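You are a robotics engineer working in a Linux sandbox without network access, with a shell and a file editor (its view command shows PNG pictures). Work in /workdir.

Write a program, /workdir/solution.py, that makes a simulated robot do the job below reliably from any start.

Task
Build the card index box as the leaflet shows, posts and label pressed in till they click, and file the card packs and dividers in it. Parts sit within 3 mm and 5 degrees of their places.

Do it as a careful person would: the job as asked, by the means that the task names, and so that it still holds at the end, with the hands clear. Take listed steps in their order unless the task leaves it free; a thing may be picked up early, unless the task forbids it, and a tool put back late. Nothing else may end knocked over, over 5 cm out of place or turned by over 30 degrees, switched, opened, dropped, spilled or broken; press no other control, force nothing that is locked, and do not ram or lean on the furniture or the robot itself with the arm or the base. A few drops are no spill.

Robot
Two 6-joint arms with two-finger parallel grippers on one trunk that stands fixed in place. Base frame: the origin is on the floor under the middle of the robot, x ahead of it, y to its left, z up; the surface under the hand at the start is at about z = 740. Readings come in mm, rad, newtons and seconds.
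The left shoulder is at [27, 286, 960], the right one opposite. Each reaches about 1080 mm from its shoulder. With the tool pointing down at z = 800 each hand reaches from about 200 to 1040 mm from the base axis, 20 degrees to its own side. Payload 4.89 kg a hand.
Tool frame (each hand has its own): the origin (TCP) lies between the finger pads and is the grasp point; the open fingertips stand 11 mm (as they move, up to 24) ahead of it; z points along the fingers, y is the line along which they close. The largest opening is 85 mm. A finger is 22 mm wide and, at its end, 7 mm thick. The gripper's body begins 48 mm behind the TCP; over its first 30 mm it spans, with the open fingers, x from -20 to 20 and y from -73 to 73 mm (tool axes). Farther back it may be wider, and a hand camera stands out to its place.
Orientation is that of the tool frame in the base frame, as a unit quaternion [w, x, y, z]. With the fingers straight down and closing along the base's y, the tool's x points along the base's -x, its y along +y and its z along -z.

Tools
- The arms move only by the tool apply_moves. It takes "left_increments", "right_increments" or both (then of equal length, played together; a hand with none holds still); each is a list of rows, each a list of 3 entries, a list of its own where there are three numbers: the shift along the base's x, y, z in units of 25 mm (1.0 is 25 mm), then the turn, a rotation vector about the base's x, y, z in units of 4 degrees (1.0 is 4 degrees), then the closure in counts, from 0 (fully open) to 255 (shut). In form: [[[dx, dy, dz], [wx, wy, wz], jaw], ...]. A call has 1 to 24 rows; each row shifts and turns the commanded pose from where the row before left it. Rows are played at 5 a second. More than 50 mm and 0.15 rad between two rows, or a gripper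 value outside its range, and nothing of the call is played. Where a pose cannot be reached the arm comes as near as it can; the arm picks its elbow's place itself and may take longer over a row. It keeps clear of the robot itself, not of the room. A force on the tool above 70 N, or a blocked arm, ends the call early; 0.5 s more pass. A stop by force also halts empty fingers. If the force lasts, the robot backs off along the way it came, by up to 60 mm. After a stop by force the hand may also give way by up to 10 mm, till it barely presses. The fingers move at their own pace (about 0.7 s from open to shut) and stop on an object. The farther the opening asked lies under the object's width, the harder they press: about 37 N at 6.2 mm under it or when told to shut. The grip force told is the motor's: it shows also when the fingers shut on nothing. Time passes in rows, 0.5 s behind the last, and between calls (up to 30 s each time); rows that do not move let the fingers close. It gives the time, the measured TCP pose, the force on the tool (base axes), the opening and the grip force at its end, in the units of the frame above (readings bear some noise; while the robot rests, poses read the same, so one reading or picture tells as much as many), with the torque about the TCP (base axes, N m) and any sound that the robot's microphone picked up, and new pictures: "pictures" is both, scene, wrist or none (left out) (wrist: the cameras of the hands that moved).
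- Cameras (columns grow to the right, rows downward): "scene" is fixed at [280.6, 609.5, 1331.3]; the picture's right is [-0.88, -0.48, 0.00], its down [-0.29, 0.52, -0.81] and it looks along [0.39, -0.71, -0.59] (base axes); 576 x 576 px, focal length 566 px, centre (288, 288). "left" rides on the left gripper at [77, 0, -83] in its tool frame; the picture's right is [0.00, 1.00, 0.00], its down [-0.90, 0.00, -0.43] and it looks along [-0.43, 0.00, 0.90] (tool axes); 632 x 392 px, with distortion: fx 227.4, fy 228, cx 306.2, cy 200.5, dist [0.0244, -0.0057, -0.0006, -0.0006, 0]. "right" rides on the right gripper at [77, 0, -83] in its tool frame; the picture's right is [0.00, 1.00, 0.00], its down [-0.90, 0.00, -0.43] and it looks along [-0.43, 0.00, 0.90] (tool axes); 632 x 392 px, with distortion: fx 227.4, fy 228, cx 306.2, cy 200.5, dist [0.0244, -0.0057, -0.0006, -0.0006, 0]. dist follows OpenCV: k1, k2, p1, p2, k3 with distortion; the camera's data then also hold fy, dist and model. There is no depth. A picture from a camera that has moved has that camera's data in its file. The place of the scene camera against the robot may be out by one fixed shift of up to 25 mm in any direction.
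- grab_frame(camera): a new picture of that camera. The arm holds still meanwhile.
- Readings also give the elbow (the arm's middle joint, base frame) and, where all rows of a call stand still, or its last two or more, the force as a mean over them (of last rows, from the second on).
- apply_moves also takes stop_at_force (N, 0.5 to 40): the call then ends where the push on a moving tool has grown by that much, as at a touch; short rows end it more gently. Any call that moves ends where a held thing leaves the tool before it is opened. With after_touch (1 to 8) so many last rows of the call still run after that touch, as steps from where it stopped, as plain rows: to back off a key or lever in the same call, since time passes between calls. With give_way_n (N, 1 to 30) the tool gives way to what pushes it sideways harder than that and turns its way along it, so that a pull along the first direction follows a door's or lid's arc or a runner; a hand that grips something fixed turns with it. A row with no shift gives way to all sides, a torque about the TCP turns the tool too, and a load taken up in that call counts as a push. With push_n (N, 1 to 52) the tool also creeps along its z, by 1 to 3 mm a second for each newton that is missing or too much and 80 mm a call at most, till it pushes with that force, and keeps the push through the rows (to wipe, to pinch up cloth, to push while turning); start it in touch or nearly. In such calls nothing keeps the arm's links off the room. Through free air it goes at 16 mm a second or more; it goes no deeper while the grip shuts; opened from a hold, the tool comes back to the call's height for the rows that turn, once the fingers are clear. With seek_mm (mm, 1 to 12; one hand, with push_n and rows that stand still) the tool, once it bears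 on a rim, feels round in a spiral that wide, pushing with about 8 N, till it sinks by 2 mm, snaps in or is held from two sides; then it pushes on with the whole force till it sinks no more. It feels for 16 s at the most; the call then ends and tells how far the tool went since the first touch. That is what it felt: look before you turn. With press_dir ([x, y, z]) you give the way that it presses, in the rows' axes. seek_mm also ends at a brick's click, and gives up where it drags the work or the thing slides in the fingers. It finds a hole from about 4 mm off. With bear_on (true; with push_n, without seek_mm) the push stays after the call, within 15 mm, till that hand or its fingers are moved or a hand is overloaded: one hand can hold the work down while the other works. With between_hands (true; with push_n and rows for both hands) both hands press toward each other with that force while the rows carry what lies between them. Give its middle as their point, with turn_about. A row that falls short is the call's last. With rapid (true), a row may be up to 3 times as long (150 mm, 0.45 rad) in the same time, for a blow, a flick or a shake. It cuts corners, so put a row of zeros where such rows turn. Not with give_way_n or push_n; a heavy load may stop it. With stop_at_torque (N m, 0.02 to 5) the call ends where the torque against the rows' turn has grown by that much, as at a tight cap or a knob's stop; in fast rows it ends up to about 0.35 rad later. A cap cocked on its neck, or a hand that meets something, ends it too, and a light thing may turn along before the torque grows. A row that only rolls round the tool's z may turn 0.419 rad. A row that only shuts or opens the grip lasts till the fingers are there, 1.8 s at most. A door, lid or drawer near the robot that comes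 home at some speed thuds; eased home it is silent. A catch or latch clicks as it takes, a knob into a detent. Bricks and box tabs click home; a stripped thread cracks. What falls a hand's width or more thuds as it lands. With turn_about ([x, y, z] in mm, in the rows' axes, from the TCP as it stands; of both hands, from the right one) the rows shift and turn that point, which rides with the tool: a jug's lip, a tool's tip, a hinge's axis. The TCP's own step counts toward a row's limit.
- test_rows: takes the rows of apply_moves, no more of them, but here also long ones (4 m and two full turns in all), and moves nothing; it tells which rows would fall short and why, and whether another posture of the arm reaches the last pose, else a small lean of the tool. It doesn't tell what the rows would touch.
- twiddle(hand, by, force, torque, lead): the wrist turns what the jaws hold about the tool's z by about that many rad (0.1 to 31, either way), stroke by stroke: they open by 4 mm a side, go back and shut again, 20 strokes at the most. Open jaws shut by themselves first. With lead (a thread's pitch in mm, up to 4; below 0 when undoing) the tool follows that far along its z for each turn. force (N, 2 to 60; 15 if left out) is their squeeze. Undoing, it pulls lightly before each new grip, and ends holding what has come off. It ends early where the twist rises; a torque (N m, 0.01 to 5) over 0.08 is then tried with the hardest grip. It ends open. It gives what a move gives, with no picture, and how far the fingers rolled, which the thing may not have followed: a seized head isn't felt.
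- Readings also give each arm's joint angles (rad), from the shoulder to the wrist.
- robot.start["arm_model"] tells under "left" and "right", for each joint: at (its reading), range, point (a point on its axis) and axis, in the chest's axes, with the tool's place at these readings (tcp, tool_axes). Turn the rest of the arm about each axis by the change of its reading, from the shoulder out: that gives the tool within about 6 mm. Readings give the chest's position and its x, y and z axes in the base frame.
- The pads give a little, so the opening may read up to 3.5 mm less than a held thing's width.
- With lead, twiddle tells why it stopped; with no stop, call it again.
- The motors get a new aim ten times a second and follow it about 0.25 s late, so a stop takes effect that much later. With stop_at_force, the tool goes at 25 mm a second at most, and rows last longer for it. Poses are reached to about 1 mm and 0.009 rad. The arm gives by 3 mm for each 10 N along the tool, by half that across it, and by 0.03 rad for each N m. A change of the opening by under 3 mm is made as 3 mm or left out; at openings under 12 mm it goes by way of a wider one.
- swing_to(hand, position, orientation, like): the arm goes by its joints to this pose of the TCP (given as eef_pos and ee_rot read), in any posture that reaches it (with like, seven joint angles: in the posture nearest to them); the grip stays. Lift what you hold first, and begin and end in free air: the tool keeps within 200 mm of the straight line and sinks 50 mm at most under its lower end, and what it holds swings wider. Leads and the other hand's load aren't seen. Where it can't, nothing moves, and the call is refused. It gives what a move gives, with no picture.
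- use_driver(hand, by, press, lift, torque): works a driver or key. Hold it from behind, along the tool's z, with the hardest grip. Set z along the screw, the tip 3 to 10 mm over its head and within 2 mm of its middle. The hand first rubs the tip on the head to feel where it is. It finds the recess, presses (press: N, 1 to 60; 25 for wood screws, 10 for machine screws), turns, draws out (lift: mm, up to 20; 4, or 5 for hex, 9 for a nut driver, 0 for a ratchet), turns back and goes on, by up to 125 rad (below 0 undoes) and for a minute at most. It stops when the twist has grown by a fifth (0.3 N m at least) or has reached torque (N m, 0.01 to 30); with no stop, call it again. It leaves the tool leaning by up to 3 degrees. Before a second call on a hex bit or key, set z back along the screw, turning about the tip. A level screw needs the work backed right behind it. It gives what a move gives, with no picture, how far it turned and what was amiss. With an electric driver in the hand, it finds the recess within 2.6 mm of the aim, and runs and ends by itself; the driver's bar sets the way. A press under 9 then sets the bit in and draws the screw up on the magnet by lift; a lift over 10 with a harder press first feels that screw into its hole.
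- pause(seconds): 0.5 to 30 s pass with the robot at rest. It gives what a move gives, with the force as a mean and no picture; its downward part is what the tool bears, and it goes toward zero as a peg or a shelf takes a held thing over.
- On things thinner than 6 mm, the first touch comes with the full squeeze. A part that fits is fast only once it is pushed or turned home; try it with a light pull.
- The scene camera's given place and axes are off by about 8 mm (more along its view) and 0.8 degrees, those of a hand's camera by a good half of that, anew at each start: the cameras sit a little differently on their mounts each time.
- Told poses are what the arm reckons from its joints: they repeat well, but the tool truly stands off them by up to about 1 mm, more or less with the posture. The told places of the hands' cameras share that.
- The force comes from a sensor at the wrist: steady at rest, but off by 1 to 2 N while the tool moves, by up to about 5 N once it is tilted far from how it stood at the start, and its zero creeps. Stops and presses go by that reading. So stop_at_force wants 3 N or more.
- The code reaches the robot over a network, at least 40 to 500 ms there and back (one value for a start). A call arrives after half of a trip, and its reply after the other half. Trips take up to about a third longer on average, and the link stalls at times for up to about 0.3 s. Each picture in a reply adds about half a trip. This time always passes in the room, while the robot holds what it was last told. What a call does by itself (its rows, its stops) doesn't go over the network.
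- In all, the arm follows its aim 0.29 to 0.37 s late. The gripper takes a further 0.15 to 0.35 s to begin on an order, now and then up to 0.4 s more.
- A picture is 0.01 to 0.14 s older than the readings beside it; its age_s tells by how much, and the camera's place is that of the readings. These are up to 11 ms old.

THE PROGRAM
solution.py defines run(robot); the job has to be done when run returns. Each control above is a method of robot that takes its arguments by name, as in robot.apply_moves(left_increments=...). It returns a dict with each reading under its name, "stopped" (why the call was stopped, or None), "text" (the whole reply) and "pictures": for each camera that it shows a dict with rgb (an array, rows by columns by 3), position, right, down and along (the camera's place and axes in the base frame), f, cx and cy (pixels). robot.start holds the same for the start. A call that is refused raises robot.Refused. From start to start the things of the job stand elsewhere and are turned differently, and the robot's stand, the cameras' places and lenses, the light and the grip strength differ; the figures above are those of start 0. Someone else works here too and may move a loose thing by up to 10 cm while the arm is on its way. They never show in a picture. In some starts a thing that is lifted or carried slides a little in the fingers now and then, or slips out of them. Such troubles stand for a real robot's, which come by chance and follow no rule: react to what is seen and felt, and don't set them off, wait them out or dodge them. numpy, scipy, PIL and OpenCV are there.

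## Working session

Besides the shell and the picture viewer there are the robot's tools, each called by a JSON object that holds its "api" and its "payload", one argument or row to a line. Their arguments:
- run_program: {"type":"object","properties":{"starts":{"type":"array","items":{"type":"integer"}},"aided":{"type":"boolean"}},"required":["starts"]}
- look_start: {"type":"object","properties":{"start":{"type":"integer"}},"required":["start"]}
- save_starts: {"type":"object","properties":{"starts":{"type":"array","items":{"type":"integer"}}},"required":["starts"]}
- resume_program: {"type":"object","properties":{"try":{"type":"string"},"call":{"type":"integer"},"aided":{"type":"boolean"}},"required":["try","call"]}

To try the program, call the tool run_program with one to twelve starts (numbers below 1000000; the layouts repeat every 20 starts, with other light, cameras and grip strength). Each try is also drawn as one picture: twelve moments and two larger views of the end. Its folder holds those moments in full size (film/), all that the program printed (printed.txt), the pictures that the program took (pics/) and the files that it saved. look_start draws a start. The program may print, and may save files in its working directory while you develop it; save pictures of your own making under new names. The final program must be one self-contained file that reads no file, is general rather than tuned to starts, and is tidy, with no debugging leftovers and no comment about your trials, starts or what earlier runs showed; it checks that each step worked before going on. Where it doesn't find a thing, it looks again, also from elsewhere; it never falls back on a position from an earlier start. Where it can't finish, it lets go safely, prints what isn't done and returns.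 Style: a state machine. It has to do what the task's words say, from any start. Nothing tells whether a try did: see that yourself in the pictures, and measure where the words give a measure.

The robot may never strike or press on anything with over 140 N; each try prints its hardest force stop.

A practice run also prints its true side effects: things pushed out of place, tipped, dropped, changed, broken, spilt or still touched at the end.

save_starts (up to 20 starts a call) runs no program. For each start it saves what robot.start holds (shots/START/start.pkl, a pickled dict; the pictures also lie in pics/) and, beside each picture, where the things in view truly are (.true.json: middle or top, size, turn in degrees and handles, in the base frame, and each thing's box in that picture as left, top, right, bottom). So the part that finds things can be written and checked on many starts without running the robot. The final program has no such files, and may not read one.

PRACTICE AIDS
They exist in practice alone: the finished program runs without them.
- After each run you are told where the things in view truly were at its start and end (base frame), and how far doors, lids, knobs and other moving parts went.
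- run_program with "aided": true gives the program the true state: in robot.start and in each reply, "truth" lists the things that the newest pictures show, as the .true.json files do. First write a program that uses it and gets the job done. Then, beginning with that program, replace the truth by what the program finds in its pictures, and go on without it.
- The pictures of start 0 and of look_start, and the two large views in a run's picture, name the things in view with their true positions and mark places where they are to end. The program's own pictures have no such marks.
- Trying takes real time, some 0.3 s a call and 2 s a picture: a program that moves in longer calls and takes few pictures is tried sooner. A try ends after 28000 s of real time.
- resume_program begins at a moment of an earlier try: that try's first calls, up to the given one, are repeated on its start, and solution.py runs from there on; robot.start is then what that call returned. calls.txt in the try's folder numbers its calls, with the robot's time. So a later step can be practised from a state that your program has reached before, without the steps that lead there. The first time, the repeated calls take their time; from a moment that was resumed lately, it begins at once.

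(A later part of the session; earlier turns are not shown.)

```bash
cd /workdir; cat src/c_vision.py src/e_hand.py
```

```text
# --------------------------------------------------------------------------
# Seeing: shapes are fitted to the edges in a hand camera's picture
# --------------------------------------------------------------------------

PROFILE_STEP = 0.5  # pixels between the samples across an edge
SEARCH_CELL = 3.0  # mm between the places tried in a search over the table
FAINTEST_EDGE = 0.02  # change of colour per pixel, as a share of the brightness


def chroma(rgb):
    """Log red and log blue over green: a colour without its brightness."""
    logs = np.log(np.maximum(np.asarray(rgb, np.float32), 0) + 8)
    return logs[..., [0, 2]] - logs[..., [1]]


def has_paint(chromas, paint):
    along = chromas @ paint / length(paint)
    across = chromas @ [-paint[1], paint[0]] / length(paint)
    return (along > 0.4 * length(paint)) & (np.abs(across) < 0.4 * along + 0.02)


class View:
    """A picture, with the camera that took it and the things that may hide others in it."""

    def __init__(self, picture, tool, mount, gap, white, bodies):
        self.rgb = np.asarray(picture["rgb"], np.float32)
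        self.focal = np.array([picture["f"], picture.get("fy", picture["f"])], float)
        self.centre = np.array([picture["cx"], picture["cy"]], float)
        self.distortion = np.array(picture.get("dist", np.zeros(5)), float)
        self.tool, self.camera, self.gap = tool, tool @ mount, gap
        self.white, self.bodies = white, bodies
        self.is_mask = False

    def mask(self, paint):
        """The same view, bright where it shows this colour and black elsewhere."""
        chromas = chroma(cv2.GaussianBlur(self.rgb, (0, 0), 0.6)) - self.white
        level = np.clip(chromas @ paint / (paint @ paint) / 0.3 - 1.5, 0, 1) * has_paint(chromas, paint)
        view = copy.copy(self)
        view.rgb, view.is_mask = np.repeat(100 * level[..., None], 3, 2).astype(np.float32), True
        return view

    def project(self, points):
        """Pixels of points in the room, and whether they lie in the picture."""
        local = transform(inverse(self.camera), points)
        depth = np.maximum(local[..., 2], 1.0)
        x, y = np.clip(local[..., 0] / depth, -2, 2), np.clip(local[..., 1] / depth, -2, 2)
        k1, k2, p1, p2, k3 = self.distortion
        r2 = x * x + y * y
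        radial = 1 + r2 * (k1 + r2 * (k2 + r2 * k3))
        pixels = np.stack([x * radial + 2 * p1 * x * y + p2 * (r2 + 2 * x * x),
                           y * radial + p1 * (r2 + 2 * y * y) + 2 * p2 * x * y], -1) * self.focal + self.centre
        limit = np.array(self.rgb.shape[1::-1]) - 5
        return pixels, (local[..., 2] > 20) & np.all((pixels > 4) & (pixels < limit), -1)

    def pixel_rate(self, points, normals):
        """Pixels that each point moves along its normal for a millimetre along the room's axes."""
        pixels = self.project(points)[0]
        return np.stack([((self.project(points + 0.1 * axis)[0] - pixels) * normals).sum(1) * 10
                         for axis in np.eye(3)], 1)

    def blocked(self, points, pose, boxes, margin):
        """Whether the line of sight to each point passes through one of the boxes."""
        eye = transform(inverse(pose), self.camera[:3, 3])
        rays = transform(inverse(pose), points) - eye
        rays[np.abs(rays) < 1e-9] = 1e-9
        result = np.zeros(len(points), bool)
        for low, high in boxes:
            a, b = (low - margin - eye) / rays, (high + margin - eye) / rays
            enter, leave = np.minimum(a, b).max(1), np.maximum(a, b).min(1)
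            result |= (enter < leave) & (enter < 1) & (leave > 0)
        return result

    def hidden(self, points, owner=None, own=True):
        result = self.blocked(points, self.tool, gripper_boxes(self.gap), 1.0)
        for body in self.bodies:
            if body.known and (own or body is not owner):
                margin = -0.1 if body is owner else 0.6
                result |= self.blocked(points, body.pose, body.shape.boxes, margin)
        return result

    def colours(self, pixels):
        pixels = pixels.astype(np.float32)
        return cv2.remap(self.rgb, pixels[..., 0], pixels[..., 1], cv2.INTER_CUBIC, borderMode=cv2.BORDER_REPLICATE)

    def paint_share(self, body):
        """The share of a body's visible area that has its colour, or None if it is out of sight."""
        points = transform(body.pose, body.shape.inner)
        pixels, inside = self.project(points)
        inside &= ~self.hidden(points, body, own=False)
        if inside.sum() < 8:
            return None
        return has_paint(chroma(self.colours(pixels[None, inside])[0]) - self.white, body.paint).mean()


class Edges:
    """The colour changes across the visible edges of some bodies, within `reach` pixels."""

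    def __init__(self, view, bodies, reach):
        self.view = view
        columns = zip(*(self.visible(body) for body in bodies))
        self.points, tangents, dark, self.expected = (np.concatenate(column) for column in columns)
        pixels = view.project(self.points)[0]
        along = view.project(self.points + 0.2 * tangents)[0] - pixels
        along /= np.maximum(np.linalg.norm(along, axis=1, keepdims=True), 1e-9)
        self.normals = np.c_[-along[:, 1], along[:, 0]]
        self.rate = view.pixel_rate(self.points, self.normals)
        self.offsets = np.arange(-reach - 2, reach + 2.01, PROFILE_STEP)
        self.strength = np.zeros((len(pixels), len(self.offsets)))
        if len(pixels):
            across = pixels[:, None] + self.normals[:, None] * self.offsets[:, None]
            profile = sum(view.colours(across + step * along[:, None]) for step in (-1, 0, 1)) / 3
            slope = gaussian_filter1d(profile, 1.2, axis=1, order=1, mode="nearest") / PROFILE_STEP
            grey = slope @ [0.3, 0.55, 0.15]
            self.strength = np.sqrt(grey ** 2 + 0.25 * ((slope - grey[..., None]) ** 2).sum(2))
            self.strength[grey * (self.rate * dark).sum(1)[:, None] > 0] = 0
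            self.strength /= profile.mean((1, 2))[:, None] + 25

    def visible(self, body):
        shape, pose = body.shape, body.pose
        to_eye = transform(inverse(pose), self.view.camera[:3, 3]) - shape.points
        to_eye /= np.linalg.norm(to_eye, axis=1, keepdims=True)
        front1, front2 = (shape.face1 * to_eye).sum(1) > 0, (shape.face2 * to_eye).sum(1) > 0
        outline, flat = front1 != front2, np.all(shape.face1 == shape.face2, 1)
        points = transform(pose, shape.points)
        keep = (front1 | front2) & self.view.project(points)[1] & (np.abs((shape.tangents * to_eye).sum(1)) < 0.985)
        keep[keep] = ~self.view.hidden(points[keep], body)
        dark = shape.dark * (outline | flat)[:, None]
        if self.view.is_mask:
            keep, dark = keep & outline, shape.face1 + shape.face2
        return (points[keep], shape.tangents[keep] @ pose[:3, :3].T, dark[keep] @ pose[:3, :3].T,
                (outline | shape.marked)[keep])

    def jacobian(self, frame):
        """Pixels that each sample moves for a shift along and a turn about the frame's axes."""
        arms = self.points - frame[:3, 3]
        return np.c_[self.rate @ frame[:3, :3], np.cross(arms, self.rate) @ frame[:3, :3]]

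    def peaks(self, reach):
        """For each sample, the offset and the strength of the most likely edge near it."""
        before, here, after = self.strength[:, :-2], self.strength[:, 1:-1], self.strength[:, 2:]
        offsets = self.offsets[1:-1]
        is_peak = (here > before) & (here >= after) & (here > FAINTEST_EDGE) & (np.abs(offsets) <= reach)
        merit = is_peak * np.sqrt(here) * np.exp(-(offsets / reach) ** 2)
        best = np.arange(len(here)), merit.argmax(1)
        bend = np.minimum(before[best] - 2 * here[best] + after[best], -1e-9)
        offset = offsets[best[1]] + PROFILE_STEP * np.clip((before[best] - after[best]) / (2 * bend), -0.5, 0.5)
        return offset, here[best] * is_peak[best]

    def support(self):
        """The share of the expected edge samples that the picture shows in place."""
        offset, strength = self.peaks(1.5)
        found = (strength > 0) & (np.abs(offset) < 0.8)
        return found[self.expected].sum() / (self.expected.sum() + 5)


def scan(view, bodies, moved, spread, centre=np.eye(4)):
    """Moves a body to where the edges agree best, among poses spread about its own."""
    spread = np.asarray(spread, float)
    frame = moved.pose @ centre
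    probe = Edges(view, bodies, 0)
    if len(probe.points) < 10:
        return
    reach = min(np.percentile(np.abs(probe.jacobian(frame)) @ spread, 90), 40)
    edges = Edges(view, bodies, math.ceil(reach))
    jacobian = edges.jacobian(frame)[edges.expected]
    merit = edges.strength[edges.expected]
    merit = merit / (merit + 4 * FAINTEST_EDGE)
    cloud = qmc.Sobol(6, seed=0).random(2048) * 2 - 1
    best = np.zeros(6)
    for scale in (1.0, 0.25):
        blurred = maximum_filter1d(merit, 1 + 2 * round(reach * scale / 8), axis=1)
        steps = np.vstack([best, best + cloud * spread * scale])
        columns = np.rint((steps @ jacobian.T - edges.offsets[0]) / PROFILE_STEP).astype(int)
        scores = blurred[np.arange(len(merit)), np.clip(columns, 0, len(edges.offsets) - 1)].sum(1)
        best = steps[scores.argmax()]
    moved.local = moved.local @ centre @ from_vector(best) @ inverse(centre)


def fit(view, bodies, moved, sigma, spread=None, centre=np.eye(4)):
    """Fits the pose of one body to a picture, by the edges of all the given bodies.

    `sigma` tells how far the pose may leave what it was, `spread` how far it is first
    searched for; both are in the body's frame, moved to `centre`.  Gives the support."""
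    prior = moved.local @ centre
    stiffness = 1 / np.asarray(sigma, float) ** 2
    if spread is not None:
        scan(view, bodies, moved, spread, centre)
    for reach in (3.0, 2.0, 1.5, 1.5):
        edges = Edges(view, bodies, reach)
        if len(edges.points) < 10:
            return 0.0
        offset, strength = edges.peaks(reach)
        jacobian = edges.jacobian(moved.pose @ centre)
        trust = np.where(edges.expected, 1.0, 0.3) * strength / (strength + 2 * FAINTEST_EDGE)
        drift = to_vector(inverse(prior) @ moved.local @ centre)
        step = np.zeros(6)
        for _ in range(4):
            weight = trust / (1 + ((offset - jacobian @ step) / (0.25 * reach)) ** 2) / 0.6 ** 2
            normal = jacobian.T @ (jacobian * weight[:, None]) + np.diag(stiffness)
            step = np.linalg.solve(normal, jacobian.T @ (weight * offset) - stiffness * drift)
        moved.local = moved.local @ centre @ from_vector(step) @ inverse(centre)
    return Edges(view, bodies, 1.5).support()


def search_grid(view):
    """Level points under the camera, SEARCH_CELL apart."""
    origin = view.camera[:2, 3] + view.camera[:2, 2] * 150
    rows, columns = np.mgrid[-150:150, -150:150] * SEARCH_CELL
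    return np.stack([origin[0] + columns, origin[1] + rows, np.zeros(rows.shape)], -1)


def best_poses(grid, scores_by_yaw, count):
    """The level poses with the highest scores, a little apart from each other."""
    best, best_yaw = np.full(grid.shape[:2], -np.inf), np.zeros(grid.shape[:2])
    for yaw, score in scores_by_yaw:
        best_yaw[score > best] = yaw
        best = np.maximum(best, score)
    poses = []
    for _ in range(count):
        row, column = np.unravel_index(best.argmax(), best.shape)
        poses.append(shift(*grid[row, column]) @ turn(z=best_yaw[row, column]))
        best[max(row - 5, 0):row + 6, max(column - 5, 0):column + 6] = -np.inf
    return poses


def outline_matches(view, body, count):
    """Level moves of a body, from the origin, that put its top's outline on edges of its colour."""
    grid = search_grid(view)
    points = grid + transform(body.pose, [0, 0, body.shape.size[2]])
    pixels, inside = view.project(points)
    inside &= ~view.blocked(points.reshape(-1, 3), view.tool, gripper_boxes(view.gap), 4.0).reshape(inside.shape)
    feature = chroma(view.colours(pixels)) @ body.paint / length(body.paint)
    feature -= 0.7 * np.log(np.maximum(view.colours(pixels).mean(2), 0) + 8)
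    slope = np.stack(np.gradient(cv2.GaussianBlur(feature, (0, 0), 1.0))[::-1], -1)
    slope *= (inside / (np.linalg.norm(slope, axis=2) + 0.05))[..., None]
    slope = cv2.GaussianBlur(slope.astype(np.float32), (0, 0), 1.0)

    half = body.shape.size[:2] / 2
    radius = math.ceil(length(half) / SEARCH_CELL) + 3
    y, x = np.mgrid[-radius:radius + 1, -radius:radius + 1] * SEARCH_CELL

    def score(yaw):
        u, v = x * math.cos(yaw) + y * math.sin(yaw), y * math.cos(yaw) - x * math.sin(yaw)
        mask = np.clip(0.5 - np.maximum(np.abs(u) - half[0], np.abs(v) - half[1]) / SEARCH_CELL, 0, 1)
        template = np.stack(np.gradient(mask)[::-1], -1).astype(np.float32)
        return np.pad(cv2.matchTemplate(slope, template, cv2.TM_CCORR), radius)

    return best_poses(grid, ((yaw, score(yaw)) for yaw in np.arange(0, 180, 3) * DEG), count)


def paint_matches(view, bodies, count):
    """Level moves of some bodies, from the origin, that put most of them on their own colours."""
    grid, border = search_grid(view), 80
    chromas = chroma(cv2.GaussianBlur(view.rgb, (0, 0), 0.7)) - view.white
    samples = []
    for body in bodies:
        mask = cv2.GaussianBlur(has_paint(chromas, body.paint).astype(np.float32), (0, 0), 1.5)
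        for point in transform(body.pose, body.shape.inner[:64 // 2 ** (len(bodies) // 3)]):
            pixels, inside = view.project(grid + [0, 0, point[2]])
            layer = cv2.remap(mask, pixels.astype(np.float32), None, cv2.INTER_LINEAR) * inside
            samples.append((point, np.pad(layer, border)))

    def score(yaw):
        total, spin = np.zeros(grid.shape[:2], np.float32), turn(z=yaw)
        for point, layer in samples:
            column, row = np.rint(transform(spin, point)[:2] / SEARCH_CELL).astype(int) + border
            total += layer[row:row + len(total), column:column + len(total)]
        return total

    return best_poses(grid, ((yaw, score(yaw)) for yaw in np.arange(0, 360, 3) * DEG), count)


def solve_mount(samples, mount, table):
    """Hand-eye calibration from pairs of (tool pose, pose of the base in the camera).

    Gives the camera's pose in the tool, the base's pose and the largest misfit in mm."""
    first = samples[-1][0] @ mount @ samples[-1][1]
    base = levelled(first, table)

    def misfits(x):
        cameras = (base @ from_vector(x[6:]) @ inverse(seen) for _, seen in samples)
        tools = (camera @ inverse(mount @ from_vector(x[:6])) for camera in cameras)
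        return np.array([to_vector(inverse(told) @ tool) for (told, _), tool in zip(samples, tools)])

    def residuals(x):
        return np.r_[(misfits(x) / np.repeat([0.25, 0.0015], 3)).ravel(),
                     x / np.r_[6, 6, 6, 0.015, 0.015, 0.015, 50, 50, 1.0, 0.003, 0.003, 1]]

    x = least_squares(residuals, np.zeros(12), x_scale=np.tile(np.repeat([1, 0.005], 3), 2)).x
    worst = np.linalg.norm(misfits(x)[:, :3], axis=1).max()
    return mount @ from_vector(x[:6]), base @ from_vector(x[6:]), worst


# --------------------------------------------------------------------------
# The hands
# --------------------------------------------------------------------------

FAST, CAREFUL, SLOW = 40.0, 12.0, 2.0  # mm for each row
SIDE_STIFFNESS = 6.7  # N for each mm that the arm gives across the tool
ROW_TURN = 0.12  # rad for each row
JAW_GAPS, JAW_COUNTS = (0, 2.8, 8.4, 18.5, 28.3, 45.1, 65.2, 85.1), (255, 245, 230, 200, 170, 120, 60, 0)

ARM_AXIS = (60.0, 420.0, 960.0)  # where the left arm swivels, at the height of its shoulder
WRIST_BEHIND, WRIST_ASIDE, WRIST_LINK, ARM_REACH = 242.0, 134.0, 100.0, 810.0


class Trouble(Exception):
    """The job cannot go on."""


class Slipped(Exception):
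    """The part has left the fingers."""


def camera_pose(picture):
    pose = shift(*picture["position"])
    pose[:3, :3] = Rotation.from_matrix(np.c_[picture["right"], picture["down"], picture["along"]]).as_matrix()
    return pose


class Hand:
    """One arm with its gripper and its camera."""

    def __init__(self, robot, side, kit):
        self.robot, self.side, self.kit = robot, side, kit
        self.sign = 1 if side == "left" else -1
        self.clicked = self.holding = False
        self.take(robot.start)
        self.aim, self.jaw = self.pose, 0
        self.told_mount = self.mount = inverse(self.pose) @ camera_pose(robot.start["pictures"][side])
        self.white = np.zeros(2)

    def take(self, reply):
        w, x, y, z = reply[f"{self.side}_ee_rot"]
        self.pose = shift(*reply[f"{self.side}_eef_pos"])
        self.pose[:3, :3] = Rotation.from_quat([x, y, z, w]).as_matrix()
        self.force = np.array(reply.get(f"{self.side}_mean force", reply[f"{self.side}_wrist_force"]), float)
        self.gap = reply[f"{self.side}_finger_gap"]
        self.reply = reply
        self.clicked |= "snap" in reply.get("heard", "")

    def overreach(self, pose):
        """How far a tool pose has to move toward the arm's axis to be within reach."""
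        wrist = transform(pose, [0, 0, -WRIST_BEHIND]) - np.multiply(ARM_AXIS, [1, self.sign, 1])
        distance = length(wrist[:2])
        outward = turn(z=self.sign * math.asin(min(WRIST_ASIDE / distance, 1)))[:3, :2] @ wrist[:2] / distance
        radial, down = pose[:3, 2] @ outward, -pose[2, 2]
        link = WRIST_LINK * np.array([down, radial]) / max(math.hypot(down, radial), 1e-6)
        farthest = math.hypot(math.sqrt(max(ARM_REACH ** 2 - (wrist[2] - link[1]) ** 2, 0)) + link[0], WRIST_ASIDE)
        return np.r_[wrist[:2], 0] / distance * min(farthest - distance, 0)

    def rows_to(self, target, speed):
        """Rows from the aim to the target: in a straight line, as far as that is within reach."""
        start, rows = self.aim, []
        step = target[:3, 3] - start[:3, 3]
        spin = Rotation.from_matrix(target[:3, :3] @ start[:3, :3].T).as_rotvec()
        count = max(1, math.ceil(length(step) / speed), math.ceil(length(spin) / ROW_TURN))
        for share in np.arange(1, count + 1) / count:
            pose = turn(*spin * share) @ start
            pose[:3, 3] = start[:3, 3] + step * share
            pose[:3, 3] += self.overreach(pose)
            stride = pose[:3, 3] - self.aim[:3, 3]
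            parts = max(1, math.ceil(length(stride) / 48))
            rows += [[(stride / parts / 25).tolist(), (spin / count / parts / (4 * DEG)).tolist(), self.jaw]] * parts
            self.aim = pose
        return rows

    def still(self, count):
        return [[[0, 0, 0], [0, 0, 0], self.jaw]] * count

    def play(self, rows, **options):
        """Plays rows, and tells whether they ran to their end."""
        for first in range(0, len(rows), 24):
            self.take(self.robot.apply_moves(**{f"{self.side}_increments": rows[first:first + 24]}, **options))
            stopped = self.reply["stopped"] or "out of reach" in self.reply["text"]
            if stopped or "push_n" in options:
                self.aim = self.pose
            if self.holding and self.gap < 0.5:
                self.holding = False
                raise Slipped
            if stopped:
                return False
        return True

    def move(self, *targets, speed=FAST, **options):
        return self.play([row for target in targets for row in self.rows_to(target, speed)], **options)

    def set_opening(self, gap):
        self.jaw = int(round(np.interp(gap, JAW_GAPS, JAW_COUNTS)))

    def grip(self, gap):
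        self.set_opening(gap)
        self.play(self.still(4))

    def look(self):
        self.play(self.still(1), pictures="wrist")
        picture = self.reply["pictures"][self.side]
        self.aim = self.pose = camera_pose(picture) @ inverse(self.told_mount)
        return View(picture, self.pose, self.mount, self.gap, self.white, self.kit.bodies)
```

```bash
cd /workdir; cat src/f_job.py
```

```text
# --------------------------------------------------------------------------
# The job
# --------------------------------------------------------------------------

CARRY_HEIGHT = 975.0  # of the TCP: whatever it holds clears all things on the table
PARKING = (600.0, 400.0, 1120.0)
SURVEY_HEIGHT = 1140.0  # of the camera
CALIBRATION_VIEWS = ((0, 0), (85, 18), (85, -12), (0, 18), (-85, -12), (-85, 18))  # yaw and tilt, degrees

# How far a thing that stands on the table may be from where it was thought to be
ON_TABLE = (20, 20, 0.05, 0.0002, 0.0002, 0.2)
UNCALIBRATED = (20, 20, 10, 0.03, 0.03, 0.2)
NEAR = (8, 8, 3, 0, 0, 0.05)
WIDE = (14, 14, 8, 0, 0, 0.06)
CORNER_INSET = 4.0
ACROSS = [(0, y) for y in (-1, 1, -2, 2, -3, 3)]
AROUND = [(0, 0), (1, 0), (-1, 0), (0, 0.8), (0, -0.8), (2, 0), (-2, 0)]
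IN_HAND = (0.4, 0.7, 0.02, 0.008, 0.002, 0.008)


class State(Enum):
    CALIBRATE = auto()
    NEXT_STEP = auto()
    FIND = auto()
    GRASP = auto()
    CARRY = auto()
    GAUGE = auto()
    ALIGN = auto()
    INSERT = auto()
    FEEL = auto()
    SEAT = auto()
    SETTLE = auto()
    RELEASE = auto()
    PRESS = auto()
    CHECK = auto()
    LOST = auto()
    FINISH = auto()
    DONE = auto()


def tool_yaw(pose):
    return heading(pose @ DOWN)


def at_height(pose, z):
    return shift(z=z - pose[2, 3]) @ pose


class Job:
    def __init__(self, robot):
        self.kit = Kit()
        self.base = self.kit.base
        self.hands = {side: Hand(robot, side, self.kit) for side in ("right", "left")}
        self.hand = self.part = None
        self.reseats = 0

    def run(self):
        state = State.CALIBRATE
        try:
            while state is not State.DONE:
                try:
                    state = getattr(self, state.name.lower())()
                except Slipped:
                    state = State.LOST
        except Trouble as trouble:
            print(f"Stopped: {trouble}.")

    # ---- moving about

    def use(self, side):
        if self.hand is not self.hands[side]:
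            for hand in self.hands.values():
                if hand.side != side:
                    self.park(hand)
            self.hand = self.hands[side]
        return self.hand

    def park(self, hand):
        self.travel(hand, shift(PARKING[0], PARKING[1] * hand.sign, PARKING[2]) @ DOWN)

    def travel(self, hand, target):
        """Up, across and down, with the camera passing on the robot's side."""
        start = at_height(hand.aim, max(hand.aim[2, 3], CARRY_HEIGHT))
        end = at_height(target, max(target[2, 3], CARRY_HEIGHT))
        middle = shift(*(start[:3, 3] + end[:3, 3]) / 2) @ turn(z=(tool_yaw(start) + tool_yaw(end)) / 2) @ DOWN
        if not hand.move(start, middle, end, target):
            raise Trouble(f"the {hand.side} arm was stopped on its way")

    # ---- finding things

    def group(self, holder):
        return [holder] + self.kit.on(holder)

    def score(self, view, holder, support):
        shares = [view.paint_share(body) for body in self.group(holder) if body.paint is not None]
        return support + np.mean([share or 0.0 for share in shares])

    def search(self, holder):
        """Looks over the table, from one place after another, for a thing that stands on it."""
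        hand, rest = self.hand, shift(z=TABLE)
        across = 0 if holder is self.base else 220 * hand.sign
        for x, y in ((650, 0), (740, 0), (560, 0), (650, 130), (650, -130)):
            tool = turn(y=12 * DEG) @ DOWN
            self.travel(hand, shift(*([x, across + y, SURVEY_HEIGHT] - transform(tool, hand.mount[:3, 3]))) @ tool)
            view = hand.look()
            if not hand.white.any():
                hand.white = view.white = np.median(chroma(view.rgb[:len(view.rgb) // 2]), axis=(0, 1))
            if self.search_view(view, holder, rest):
                return
        raise Trouble(f"the {holder.name} was not found")

    def search_view(self, view, holder, rest):
        before, holder.local = holder.local, rest
        bodies = self.group(holder)
        if holder is self.base:
            moves = [move @ turn(z=quarter * 90 * DEG) for move in outline_matches(view, holder, 2)
                     for quarter in range(4)]
        else:
            moves = paint_matches(view, [b for b in bodies if b.paint is not None and length(b.paint) > 0.3], 3)
        results = []
        for move in moves:
            holder.local = move @ rest
            support = fit(view, bodies, holder, (20, 20, 5, 0.01, 0.01, 0.2), WIDE)
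            results.append((self.score(view, holder, support), support, holder.local))
        score, support, best = max(results, key=lambda result: result[0])
        found = support > (0.75 if holder is self.base else 0.5) and score > 1.1
        holder.local = levelled(best, TABLE) if found else before
        return found

    def track(self, view, holder, spread=NEAR):
        """Fits a thing that stands on the table to a new picture, and tells whether it is there."""
        before = holder.local
        holder.local = levelled(before, TABLE)
        bodies = [holder] + [part for part in self.kit.on(holder) if part.kind.sway < 0.04]
        support = fit(view, bodies, holder, ON_TABLE, spread)
        if support < 0.55:
            holder.local = before
        return support >= 0.55

    def calibrate_hand(self):
        hand, samples = self.hand, []
        for yaw, tilt in CALIBRATION_VIEWS:
            tool = turn(z=yaw * DEG) @ turn(y=tilt * DEG) @ DOWN
            focus = hand.mount[:3, 3] + 190 * np.array([-math.sin(12 * DEG), 0, math.cos(12 * DEG)])
            target = shift(*(transform(self.base.pose, [0, 0, BASE_TOP]) - transform(tool, focus))) @ tool
            if samples:
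                hand.move(target)
            else:
                self.travel(hand, target)
            view = hand.look()
            self.base.local = levelled(self.base.pose, TABLE)
            if fit(view, [self.base], self.base, UNCALIBRATED, WIDE) < 0.7:
                return False
            samples.append((view.tool, inverse(view.camera) @ self.base.pose))
            hand.mount, self.base.local, misfit = solve_mount(samples, hand.told_mount, TABLE)
            if misfit > 0.8:
                return False
        return True

    # ---- states

    def calibrate(self):
        for side in ("left", "right"):
            hand = self.use(side)
            for _ in range(4):
                hand.mount = hand.told_mount
                self.search(self.base)
                if self.calibrate_hand():
                    break
            else:
                raise Trouble(f"the {side} camera could not be calibrated")
        return State.NEXT_STEP

    def next_step(self):
        waiting = [part for part in self.kit.parts if not part.done]
        if not waiting:
            return State.FINISH
        self.part = waiting[0]
        self.use(self.part.kind.side)
        self.misses = 0
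        return State.FIND

    def grip_pose(self):
        """The tool in the part's frame, turned so that the camera is on the robot's side at the seat."""
        part = self.part
        height = part.shape.size[2] - part.kind.depth + fingertip_reach(part.shape.size[1])
        grips = [shift(part.grip_x, 0, height) @ turn(z=yaw) @ DOWN for yaw in (0, math.pi)]
        return min(grips, key=lambda grip: max(abs(tool_yaw(self.base.pose @ part.seat @ grip)),
                                               abs(tool_yaw(part.pose @ grip)) - 30 * DEG))

    def fit_standing(self, view, part):
        """Fits a part that stands in a slot or on the table."""
        sway = part.kind.sway
        return fit(view, [part], part, (part.kind.slack[0] / 2, 1, 0.02, sway, 0.0002, 0.01),
                   (part.kind.slack[0] / 2, 2, 0, 1.2 * sway, 0, 0.01))

    def find(self):
        hand, part = self.hand, self.part
        if not part.known:
            self.search(part.parent)
        self.grip = self.grip_pose()
        hand.set_opening(part.kind.opening)
        above = levelled(part.pose, part.pose[2, 3]) @ shift(-part.grip_x, 0, 45) @ self.grip
        aside = -50 * np.sign(above[0, 1])
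        self.travel(hand, above @ shift(-35 if part.shape.size[0] > 100 else 0, aside, 0))
        view = hand.look()
        if part.parent is None:
            if not self.track(view, part):
                self.search(part)
                return State.FIND
            return State.GRASP
        if not self.track(view, part.parent):
            self.search(part.parent)
            return State.FIND
        if part.parent is self.base:
            return State.GRASP
        part.local = part.slot
        support = self.fit_standing(view, part)
        if support < 0.4 and (view.paint_share(part) or 0) < 0.3:
            part.parent = part.local = None
            self.search(part)
            return State.FIND
        return State.GRASP

    def grasp(self):
        hand, part = self.hand, self.part
        upright = levelled(part.pose, part.pose[2, 3])
        target = upright @ self.grip
        hand.move(shift(z=45) @ target, speed=25)
        if not hand.move(target, speed=5, stop_at_force=8):
            raise Trouble(f"the fingers met something at the {part.name}")
        hand.grip(0)
        hand.holding, seated = True, part.parent is self.base
        x, _, z = (inverse(upright) @ hand.pose)[:3, 3] - self.grip[:3, 3]
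        part.parent, part.local = hand, inverse(shift(x, 0, z) @ self.grip)
        self.held = part.local
        if seated:
            self.advance(2.5, speed=2)
            return State.SETTLE
        hand.move(shift(z=20) @ hand.aim, speed=5)
        return State.CARRY

    def leading_point(self):
        """The point of the part's foot that goes in first, as a frame in the part's."""
        part = self.part
        x, y = part.shape.size[:2] / 2
        return shift(math.copysign(x, part.grip_x) * bool(part.kind.pitch), -y * bool(part.kind.lean))

    def goal(self, height):
        """Where the part is on its way in, this far from the seat."""
        kind, lead = self.part.kind, self.leading_point()
        end = np.sign(lead[0, 3])
        slant = shift(-end * CORNER_INSET, 3 * kind.lean) @ turn(x=kind.lean, y=end * kind.pitch)
        rim = shift(z=kind.entry)
        return self.base.pose @ self.part.seat @ lead @ rim @ slant @ shift(z=height) @ inverse(rim) @ inverse(lead)

    def tool_for(self, height):
        return self.goal(height) @ inverse(self.part.local)

    def height_over_seat(self):
        return (inverse(self.base.pose @ self.part.seat) @ self.part.pose @ self.leading_point())[2, 3]

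    def fit_held(self, view):
        self.part.local = self.held
        return fit(view, [self.part], self.part, IN_HAND, None, shift(*self.grip[:3, 3]))

    def carry(self):
        self.travel(self.hand, self.tool_for(CARRY_HEIGHT - self.tool_for(0)[2, 3]))
        view = self.hand.look()
        self.fit_held(view)
        if not self.track(view, self.base):
            self.search(self.base)
            return State.CARRY
        return State.GAUGE

    def gauge(self):
        """Touches the rim beside the seat, which tells how far the part sticks out of the fingers."""
        hand, part = self.hand, self.part
        entry, beside = part.kind.entry, shift(y=-3.5)
        hand.move(self.goal(entry + 12) @ beside @ inverse(part.local), speed=10, stop_at_force=5)
        if self.advance(entry - 4, speed=2, stop_at_force=4):
            return self.retry()
        slide = self.height_over_seat() - entry
        if abs(slide) > 0.8:
            part.local = self.held = self.held @ shift(z=-slide)
        return State.ALIGN

    def align(self):
        hand, part = self.hand, self.part
        hand.move(shift(z=4) @ hand.aim, self.tool_for(part.kind.entry + 8), speed=10)
        view = hand.look()
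        self.fit_held(view)
        if not self.track(view, self.base):
            return State.CARRY
        return State.INSERT

    def line_up(self, goal):
        """Corrects the aim until the readings put the part's foot at the goal."""
        hand, part, lead = self.hand, self.part, self.leading_point()
        half = part.shape.size[0] / 2
        for attempt in range(6):
            error = to_vector(inverse(part.pose @ lead) @ goal @ lead)
            skew = abs(error[5]) * half
            if attempt and abs(error[0]) < 0.4 and abs(error[1]) < 0.25 and skew < 0.3 and abs(error[2]) < 1:
                return
            error[3:5] *= length(error[3:5]) > 0.5 * DEG
            error[5] *= skew > 0.2
            aim = part.pose @ lead @ from_vector(error) @ inverse(part.pose @ lead) @ hand.aim
            hand.move(shift(z=4) @ aim, aim, speed=6)

    def advance(self, height, **options):
        """Moves the part along its own length, till it is this high over the seat."""
        step = self.part.pose[:3, 2] * (height - self.height_over_seat())
        return self.hand.move(shift(*step) @ self.hand.aim, **options)

    def entered(self):
        return self.height_over_seat() < self.part.kind.entry - 2.5

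    def retry(self):
        self.misses += 1
        self.advance(self.part.kind.entry + 15, speed=CAREFUL)
        if self.misses > 5:
            raise Trouble(f"the {self.part.name} does not go in")
        return State.CARRY

    def poke(self, x=0.0, y=0.0):
        kind = self.part.kind
        self.line_up(self.goal(kind.entry + 2) @ shift(x, y))
        self.advance(kind.entry - 5.5, speed=2, stop_at_force=kind.push)
        return self.entered()

    def insert(self):
        self.hand.clicked = False
        return State.SEAT if self.poke() else State.FEEL

    def feel(self):
        hand, part = self.hand, self.part
        if part.kind.clicks:
            hand.play(hand.still(2), push_n=8, seek_mm=4)
        else:
            any(self.poke(x, y) for x, y in (ACROSS if part.kind.pitch else AROUND))
        return State.SEAT if self.entered() else self.retry()

    def seat(self):
        hand, part = self.hand, self.part
        if part.kind.pitch:
            lead = self.leading_point()
            end = np.sign(lead[0, 3])
            self.advance(2.5, speed=2)
            along = (self.base.pose @ part.seat)[:3, 0] * end
            hand.move(shift(*along * (CORNER_INSET + 2)) @ hand.aim, speed=0.7, stop_at_force=3)
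            self.height_over_seat()
            corner = part.pose @ lead @ shift(z=part.kind.entry - self.height_over_seat())
            level = corner @ turn(y=-end * part.kind.pitch / 3) @ inverse(corner)
            hand.move(level @ hand.aim, level @ level @ hand.aim, level @ level @ level @ hand.aim)
            return State.SETTLE
        return self.push_home()

    def push_home(self):
        part = self.part
        self.advance(-2, speed=3, stop_at_force=part.kind.push + 2)
        if self.hand.clicked or self.height_over_seat() < (5.5 if part.kind.clicks else 2.0):
            return State.RELEASE
        return self.retry()

    def settle(self):
        """A divider has play in its slit.  With its foot against the back wall, it leans least."""
        hand, part = self.hand, self.part
        seat = self.base.pose @ part.seat
        x, _, z = transform(inverse(seat), part.pose[:3, 3])
        hand.aim = hand.pose
        hand.move(seat @ shift(x, 1.6, z) @ turn(x=-1.1 * DEG) @ inverse(part.local), speed=1)
        return self.push_home()

    def release(self):
        hand, part = self.hand, self.part
        part.attach(self.base, part.pose)
        hand.holding = False
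        hand.grip(part.shape.size[1] + (4 if part.kind.lean else 6))
        hand.move(hand.aim @ shift(z=-part.kind.depth - 6), speed=5)
        if part.kind.clicks and not hand.clicked:
            return State.PRESS
        return State.CHECK

    def press(self):
        hand, part = self.hand, self.part
        hand.grip(0)
        top = self.base.pose @ part.seat @ shift(z=part.shape.size[2] + fingertip_reach(0))
        hand.move(at_height(hand.aim, top[2, 3] - 1), speed=3, stop_at_force=5)
        for force in (14, 22, 30, 38, 46, 52):
            if not hand.clicked:
                relief = shift(*hand.force[:2] / SIDE_STIFFNESS)
                hand.play(hand.rows_to(relief @ hand.aim, FAST) + hand.still(6), push_n=force)
        hand.move(shift(z=30) @ hand.aim, speed=CAREFUL)
        if not hand.clicked:
            raise Trouble(f"the {part.name} does not click")
        return State.CHECK

    def lean_of(self, view, divider):
        """How far a divider leans back in its slit, by the outline of its colour."""
        mask, results = view.mask(divider.paint), []
        for lean in np.arange(-7, 7.1, 0.25) * DEG:
            rim = shift(z=divider.kind.entry)
            divider.local = divider.seat @ rim @ shift(y=0.4 * np.sign(lean)) @ turn(x=-lean) @ inverse(rim)
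            support = Edges(view, [divider], 1.5).support() + Edges(mask, [divider], 1.5).support()
            results.append((support, lean, divider.local))
        support, lean, divider.local = max(results, key=lambda result: result[0])
        return lean

    def check(self):
        hand, part = self.hand, self.part
        part.local, part.done = part.seat, True
        if part.kind in (PACK, DIVIDER):
            tool = turn(y=15 * DEG) @ DOWN
            eye = transform(self.base.pose, [0, part.seat[1, 3] - 55, 290])
            self.travel(hand, shift(*(eye - transform(tool, hand.mount[:3, 3]))) @ tool)
        else:
            hand.move(shift(z=35) @ hand.aim)
        view = hand.look()
        self.track(view, self.base)
        for divider in self.kit.on(self.base):
            if divider.kind is DIVIDER:
                divider.done = 0 < self.lean_of(view, divider) < 3.2 * DEG
                self.reseats += not divider.done
        if self.reseats > 5:
            raise Trouble("the dividers do not stay upright")
        return State.NEXT_STEP

    def lost(self):
        part = self.part
        part.parent, part.local = part.rack, part.slot
        return State.FIND

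    def finish(self):
        for hand in self.hands.values():
            self.park(hand)
        return State.DONE


def run(robot):
    Job(robot).run()
```

```bash
cd /workdir; cat dev/hook.py dev/build.sh dev/flow.py dev/brief.py dev/lib.py dev/show.py dev/x3.py dev/xlib.py; ls runs/016_start11 runs/016_start11/* | head -60
```

```text
# ======================= development hooks =======================
import pickle as _pk, time as _tm
np.set_printoptions(precision=2, suppress=True, linewidth=220)
_LOG = []; _N = [0]; _J = [None]; _T0 = _tm.process_time()
_QUIET = []; _TX = []
def _p(*a):
    _QUIET.append(' '.join(str(x) for x in a))
def _snap(kit):
    return {b.name: (getattr(b.parent, 'name', getattr(b.parent, 'side', None)), None if b.local is None else b.local.copy()) for b in kit.bodies}
def _v(T):
    v = to_vector(T); return np.r_[v[:3], v[3:] / DEG]
_fit0 = fit
def fit(view, bodies, moved, sigma, *a, **k):
    before = moved.local
    s = _fit0(view, bodies, moved, sigma, *a, **k)
    _p('      fit', moved.name, len(bodies), 'sup %.2f' % s, _v(inverse(before) @ moved.local))
    if _LOG: _LOG[-1]['after'] = _snap(_J[0].kit)
    return s
_solve0 = solve_mount
def solve_mount(*a):
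    r = _solve0(*a); _p('      mount', _v(inverse(a[1]) @ r[0]), 'z %.1f misfit %.2f' % (r[1][2, 3], r[2])); return r
_look0 = Hand.look
def _look(self, *a, **k):
    v = _look0(self, *a, **k)
    pic = {k: x for k, x in self.reply['pictures'][self.side].items() if k != 'rgb'}
    _LOG.append(dict(call=_N[0], side=self.side, pic=pic, tool=v.tool, mount=self.mount, gap=v.gap, white=v.white, before=_snap(self.kit),
                     after=_snap(self.kit), truth=self.reply.get('truth'), part=getattr(_J[0].part, 'name', None)))
    _p('    look', len(_LOG) - 1)
    return v
Hand.look = _look
class _Robot:
    def __init__(s, r): s._r = r; s.start = r.start; s.Refused = r.Refused
    def __getattr__(s, n):
        f = getattr(s._r, n)
        def g(**k):
            r = f(**k); _N[0] += 1
            for h in ('left', 'right'):
                if h + '_increments' in k:
                    H = _J[0].hands[h]; P = np.array(r[h + '_eef_pos'])
                    snd = {a: b for a, b in r.items() if not a.startswith(('left', 'right', 'chest')) and a not in ('text', 'stopped', 'truth', 'pictures', 'time_s')}; _TX.append((_N[0], r['text']))
                    _p('   #%d t%.0f' % (_N[0], r['time_s']), h[0], len(k[h + '_increments']), {a: b for a, b in k.items() if 'incr' not in a and a != 'pictures'} or '',
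                       P, 'e', P - H.aim[:3, 3], 'F', np.array(r[h + '_wrist_force']), 'T', np.array(r[h + '_ft_torque']), 'gap', r[h + '_finger_gap'], r[h + '_gripper_force'], (r['stopped'] or '').replace('the force on the tool changed by as much as was asked', 'touch')[:60], snd or '')
            return r
        return g
def _wrap(name):
    f = getattr(Job, name)
    def g(self):
        _p(name.upper(), getattr(self.part, 'name', ''))
        r = f(self)
        if self.part is not None and self.part.known and self.base.known and name in ('align', 'press', 'check', 'release'):
            _p('  -> off seat', _v(inverse(self.base.pose @ self.part.seat) @ self.part.pose))
        if name in ('find', 'carry', 'align', 'check') and _LOG and _LOG[-1]['truth'] and self.part.known:
            _p('  -> truth', _truth(self.part), 'base', _truth(self.base))
        return r
    setattr(Job, name, g)
def _truth(b):
    c = transform(b.pose, [0, 0, b.shape.size[2] / 2])
    T = [t for t in _LOG[-1]['truth'] if sorted(t.get('size', [])) == sorted(b.shape.size.tolist())]
    if not T: return None
    t = min(T, key=lambda t: length(t['centre'] - c))
    return np.round(np.r_[(t['centre'] - c) @ b.pose[:3, :3], (t['yaw'] - heading(b.pose) / DEG + 90) % 180 - 90, t['tilt']], 1)
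for _s in State:
    if hasattr(Job, _s.name.lower()): _wrap(_s.name.lower())
def run(robot):
    job = _J[0] = Job(_Robot(robot))
    try:
        _DEV(job) if '_DEV' in globals() else job.run()
    finally:
        _pk.dump(_LOG, open('log.pkl', 'wb')); open('trace.txt', 'w').write('\n'.join(_QUIET) + '\n')
        open('texts.txt', 'w').write('\n'.join('#%d\n%s' % t for t in _TX))
        print('cpu %.0f s, %d calls, %d looks' % (_tm.process_time() - _T0, _N[0], len(_LOG)))

_h0 = Job.height_over_seat
def _h(self):
    L = self.leading_point(); v = _v(inverse(self.base.pose @ self.part.seat @ L) @ self.part.pose @ L)
    line = '    at %s' % v
    if _QUIET[-1] != line: _p(line)
    return _h0(self)
Job.height_over_seat = _h

_l0 = Job.lean_of
def _l(self, view, d):
    r = _l0(self, view, d); _LOG[-1]['after'] = _snap(self.kit)
    _p('    lean', d.name, '%.2f' % (r / DEG), 'sup %.2f %.2f' % (Edges(view, [d], 1.5).support(), Edges(view.mask(d.paint), [d], 1.5).support()), _truth(d) if _LOG[-1]['truth'] else '')
    return r
Job.lean_of = _l
#!/bin/bash
# usage: build.sh [extra.py ...] (development build) | build.sh final
cd /workdir
if [ "$1" = final ]; then cat src/[0a-y]_*.py > solution.py; else cat src/[0a-y]_*.py dev/hook.py "$@" > solution.py; fi
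python3 -m py_compile solution.py && rm -rf __pycache__
import sys,glob,re
for d in sorted(glob.glob('/workdir/runs/%s_start*'%sys.argv[1]),key=lambda d:int(d.split('start')[1])):
    out=[];cur=[];name=''
    for l in open(d+'/trace.txt'):
        if l[0]==' ' or not l.strip(): continue
        w=l.split()
        if w[0]=='NEXT_STEP':
            if cur and ''.join(cur) not in ('FGCgAISRK','FGCgAISRPK','FGCgAISsRK','c'): out.append(name+':'+''.join(cur))
            cur=[]; continue
        name=' '.join(w[1:]); cur.append({'CHECK':'K','CALIBRATE':'c','FINISH':'end','FEEL':'f','GAUGE':'g','SETTLE':'s'}.get(w[0],w[0][0]) if w[0] in 'CHECK CALIBRATE FINISH FIND GRASP CARRY ALIGN INSERT RELEASE PRESS FEEL SEAT GAUGE SETTLE'.split() else '('+w[0].lower()+')')
    out.append(name+':'+''.join(cur))
    print(d.split('_start')[1],' | '.join(out),'||',open(d+'/printed.txt').read().strip().replace('\n',' '))
import sys,re
t=open(sys.argv[1]+'/trace.txt').read().split('\n')
pat=sys.argv[2] if len(sys.argv)>2 else '.'
cur=''
for l in t:
    if l and l[0]!=' ': cur=l
    if not re.search(pat,cur): continue
    l=re.sub(r"\{'stopped in row.*?\"\}?$|; the commanded pose.*",'',l)
    l=re.sub(r" T \[.*?\]",'',l); l=re.sub(r' +',' ',l).replace('[ ','[').replace(' ]',']').replace("stopped in row","ROW").replace("'stop_at_force'","saf")
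    if l.startswith(' look'): print(l.strip(),end=':'); continue
    if re.match(r' #\d+ t\d+ . 1 \[',l): continue
    print(l[:200])
import sys,pickle,time,types,glob,numpy as np
sys.path.insert(0,'/workdir/dev'); from draw import *
np.set_printoptions(precision=2,suppress=True,linewidth=200)
S=types.ModuleType('S'); sys.modules['S']=S
exec(compile(''.join(open(f).read() for f in sorted(glob.glob('/workdir/src/[a-y]_*.py'))),'S','exec'),S.__dict__)
globals().update({k:v for k,v in S.__dict__.items() if k[0]!='_'})
def tool(r,h):
    q=r[h+'_ee_rot']; T=shift(*r[h+'_eef_pos']); T[:3,:3]=Rotation.from_quat([*q[1:],q[0]]).as_matrix(); return T
def mount(r,h):
    p=r['pictures'][h]; T=shift(*p['position']); T[:3,:3]=Rotation.from_matrix(np.array([p['right'],p['down'],p['along']]).T).as_matrix(); return inverse(tool(r,h))@T
class Log:
    def __init__(s,run):
        s.run=run if run.startswith('/') else '/workdir/runs/'+run; s.L=pickle.load(open(s.run+'/log.pkl','rb')); s.kit=Kit()
        s.files=[f for f in sorted(glob.glob(s.run+'/pics/*.png'),key=lambda f:int(f.split('/')[-1].split('_')[0])) if not f.split('/')[-1].startswith('000_')]
    def view(s,i,when='after'):
        e=s.L[i]; K=s.kit; names={b.name:b for b in K.bodies}
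        hand=types.SimpleNamespace(pose=e['tool'],side=e['side'])
        for n,(p,loc) in e[when].items():
            b=names[n]; b.parent=None if p is None else names.get(p,hand); b.local=loc
        pic=dict(e['pic']); pic['rgb']=cv2.imread(s.files[i])[:,:,::-1]
        s.n=names; s.e=e
        return View(pic,e['tool'],e['mount'],e['gap'],e['white'],K.bodies)
    def show(s,i,Z=2,crop=None,when='after',only=None):
        v=s.view(i,when); im=overlay(S,v,[b for b in s.kit.bodies if only is None or any(o in b.name for o in only)],Z,crop)
        im=np.ascontiguousarray(im); cv2.putText(im,'%d %s'%(i,s.e['part']),(5,20),0,.7,(255,255,0),2); return im
from lib import *
# show.py run i,j,k [Z] [x0,y0,x1,y1]
g=Log(sys.argv[1]); Z=int(sys.argv[3]) if len(sys.argv)>3 else 2
crop=[int(a) for a in sys.argv[4].split(',')] if len(sys.argv)>4 else None
ims=[g.show(int(i),Z,crop) for i in sys.argv[2].split(',')]
tile(ims,'/workdir/pics/a.png',max(1,min(len(ims),2000//ims[0].shape[1])))

def _fetch(job, name):
    job.part = [p for p in job.kit.parts if p.name == name][0]; job.use(job.part.kind.side); job.misses = 0
    st = State.FIND
    while st is not State.INSERT: st = getattr(job, st.name.lower())()
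def _off(job):
    L = job.leading_point(); return _v(inverse(job.base.pose @ job.part.seat @ L) @ job.part.pose @ L)
def _DEV(job):
    job.calibrate()
    for name, offs in (('green divider', [(0, 0, 0), (0, 1, 0), (0, -1.5, 0), (2, 0.5, .5), (-2, 1.5, -.5)]), ('blue divider', [(0, 0, 0), (0, 1, 0), (0, -1.5, 0), (2, 0.5, .5), (-2, 1.5, -.5)]), ('red divider', [(0, 0, 0), (2, 1, 0)])):
        _fetch(job, name); hand, part = job.hand, job.part
        for i, (dx, dy, dyaw) in enumerate(offs):
            b0 = job.base.pose; job.misses = 0
            job.base.local = b0 @ shift(dx, dy) @ turn(z=dyaw * DEG)
            st = State.INSERT; seq = []; n0 = _N[0]
            while st not in (State.RELEASE, State.ALIGN):
                nm = st.name; st = getattr(job, st.name.lower())(); seq.append('%s %s' % (nm[:2], np.round(_off(job)[:3] + [dx, dy, 0], 1)))
            F = hand.force; T = hand.reply['left_ft_torque']
            hand.look(); tr = _truth(part)
            if i < len(offs) - 1:
                hand.move(shift(z=16) @ hand.aim, speed=3); job.align()
            print(name[:3], (dx, dy, dyaw), *seq, st.name[:3], _N[0] - n0, 'F', F, 'base', _v(inverse(b0) @ job.base.pose)[[0, 1, 5]], 'tr', tr)
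        job.release()
import numpy as np, pickle, time
from scipy.spatial.transform import Rotation as Rot
np.set_printoptions(precision=3,suppress=True,linewidth=200)
DOWN=np.array([[-1.,0,0],[0,1,0],[0,0,-1]])
def Rz(d): return Rot.from_euler('z',d,degrees=True).as_matrix()
def Ry(d): return Rot.from_euler('y',d,degrees=True).as_matrix()
def Rx(d): return Rot.from_euler('x',d,degrees=True).as_matrix()
def q2R(q): return Rot.from_quat([q[1],q[2],q[3],q[0]]).as_matrix()
class X:
    def __init__(s,robot):
        s.r=robot; s.last=robot.start; s.jaw={'left':0,'right':0}; s.log=[]
        s.cmd={h:s.pose(h) for h in s.jaw}
    def pose(s,h): return np.array(s.last[h+'_eef_pos'],float),q2R(s.last[h+'_ee_rot'])
    def rows(s,h,p,R,step=40,astep=0.13,jaw=None,n=None):
        p0,R0=s.cmd[h]
        d=np.array(p,float)-p0; w=Rot.from_matrix(R@R0.T).as_rotvec()
        if n is None: n=int(max(1,np.ceil(np.linalg.norm(d)/step),np.ceil(np.linalg.norm(w)/astep)))
        if jaw is not None: s.jaw[h]=jaw
        s.cmd[h]=(np.array(p,float),R)
        return [[list(d/n/25),list(np.degrees(w)/n/4),s.jaw[h]] for _ in range(n)]
    def still(s,h,n): return [[[0,0,0],[0,0,0],s.jaw[h]] for _ in range(n)]
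    def play(s,h,rows,**kw):
        for i in range(0,len(rows),24):
            s.last=s.r.apply_moves(**{h+'_increments':rows[i:i+24]},**kw)
            if s.last['stopped']: print('STOP',s.last['stopped']); break
        return s.last
    def go(s,h,p,R,step=40,jaw=None,wait=0,**kw):
        return s.play(h,s.rows(h,p,R,step,jaw=jaw)+s.still(h,wait),**kw)
    def shot(s,cam,name):
        o=s.r.grab_frame(camera=cam)
        s.log.append((name,cam,o,s.last,dict(s.cmd)))
        return o
    def save(s,fn='log.pkl'): pickle.dump(s.log,open(fn,'wb'))
runs/016_start11/calls.txt
runs/016_start11/film.png
runs/016_start11/log.pkl
runs/016_start11/printed.txt
runs/016_start11/solution.py
runs/016_start11/texts.txt
runs/016_start11/trace.txt

runs/016_start11:
calls.txt
film
film.png
log.pkl
pics
printed.txt
solution.py
texts.txt
trace.txt

runs/016_start11/film:
00_0s.png
01_25s.png
02_64s.png
03_91s.png
04_117s.png
05_151s.png
06_218s.png
07_271s.png
08_346s.png
09_431s.png
10_604s.png
11_698s.png

runs/016_start11/pics:
000_left.json
000_left.png
000_right.json
000_right.png
000_scene.json
000_scene.png
003_left.json
003_left.png
006_left.json
006_left.png
009_left.json
009_left.png
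011_left.json
011_left.png
014_left.json
014_left.png
016_left.json
016_left.png
019_left.json
019_left.png
023_right.json
023_right.png
026_right.json
026_right.png
028_right.json
028_right.png
```

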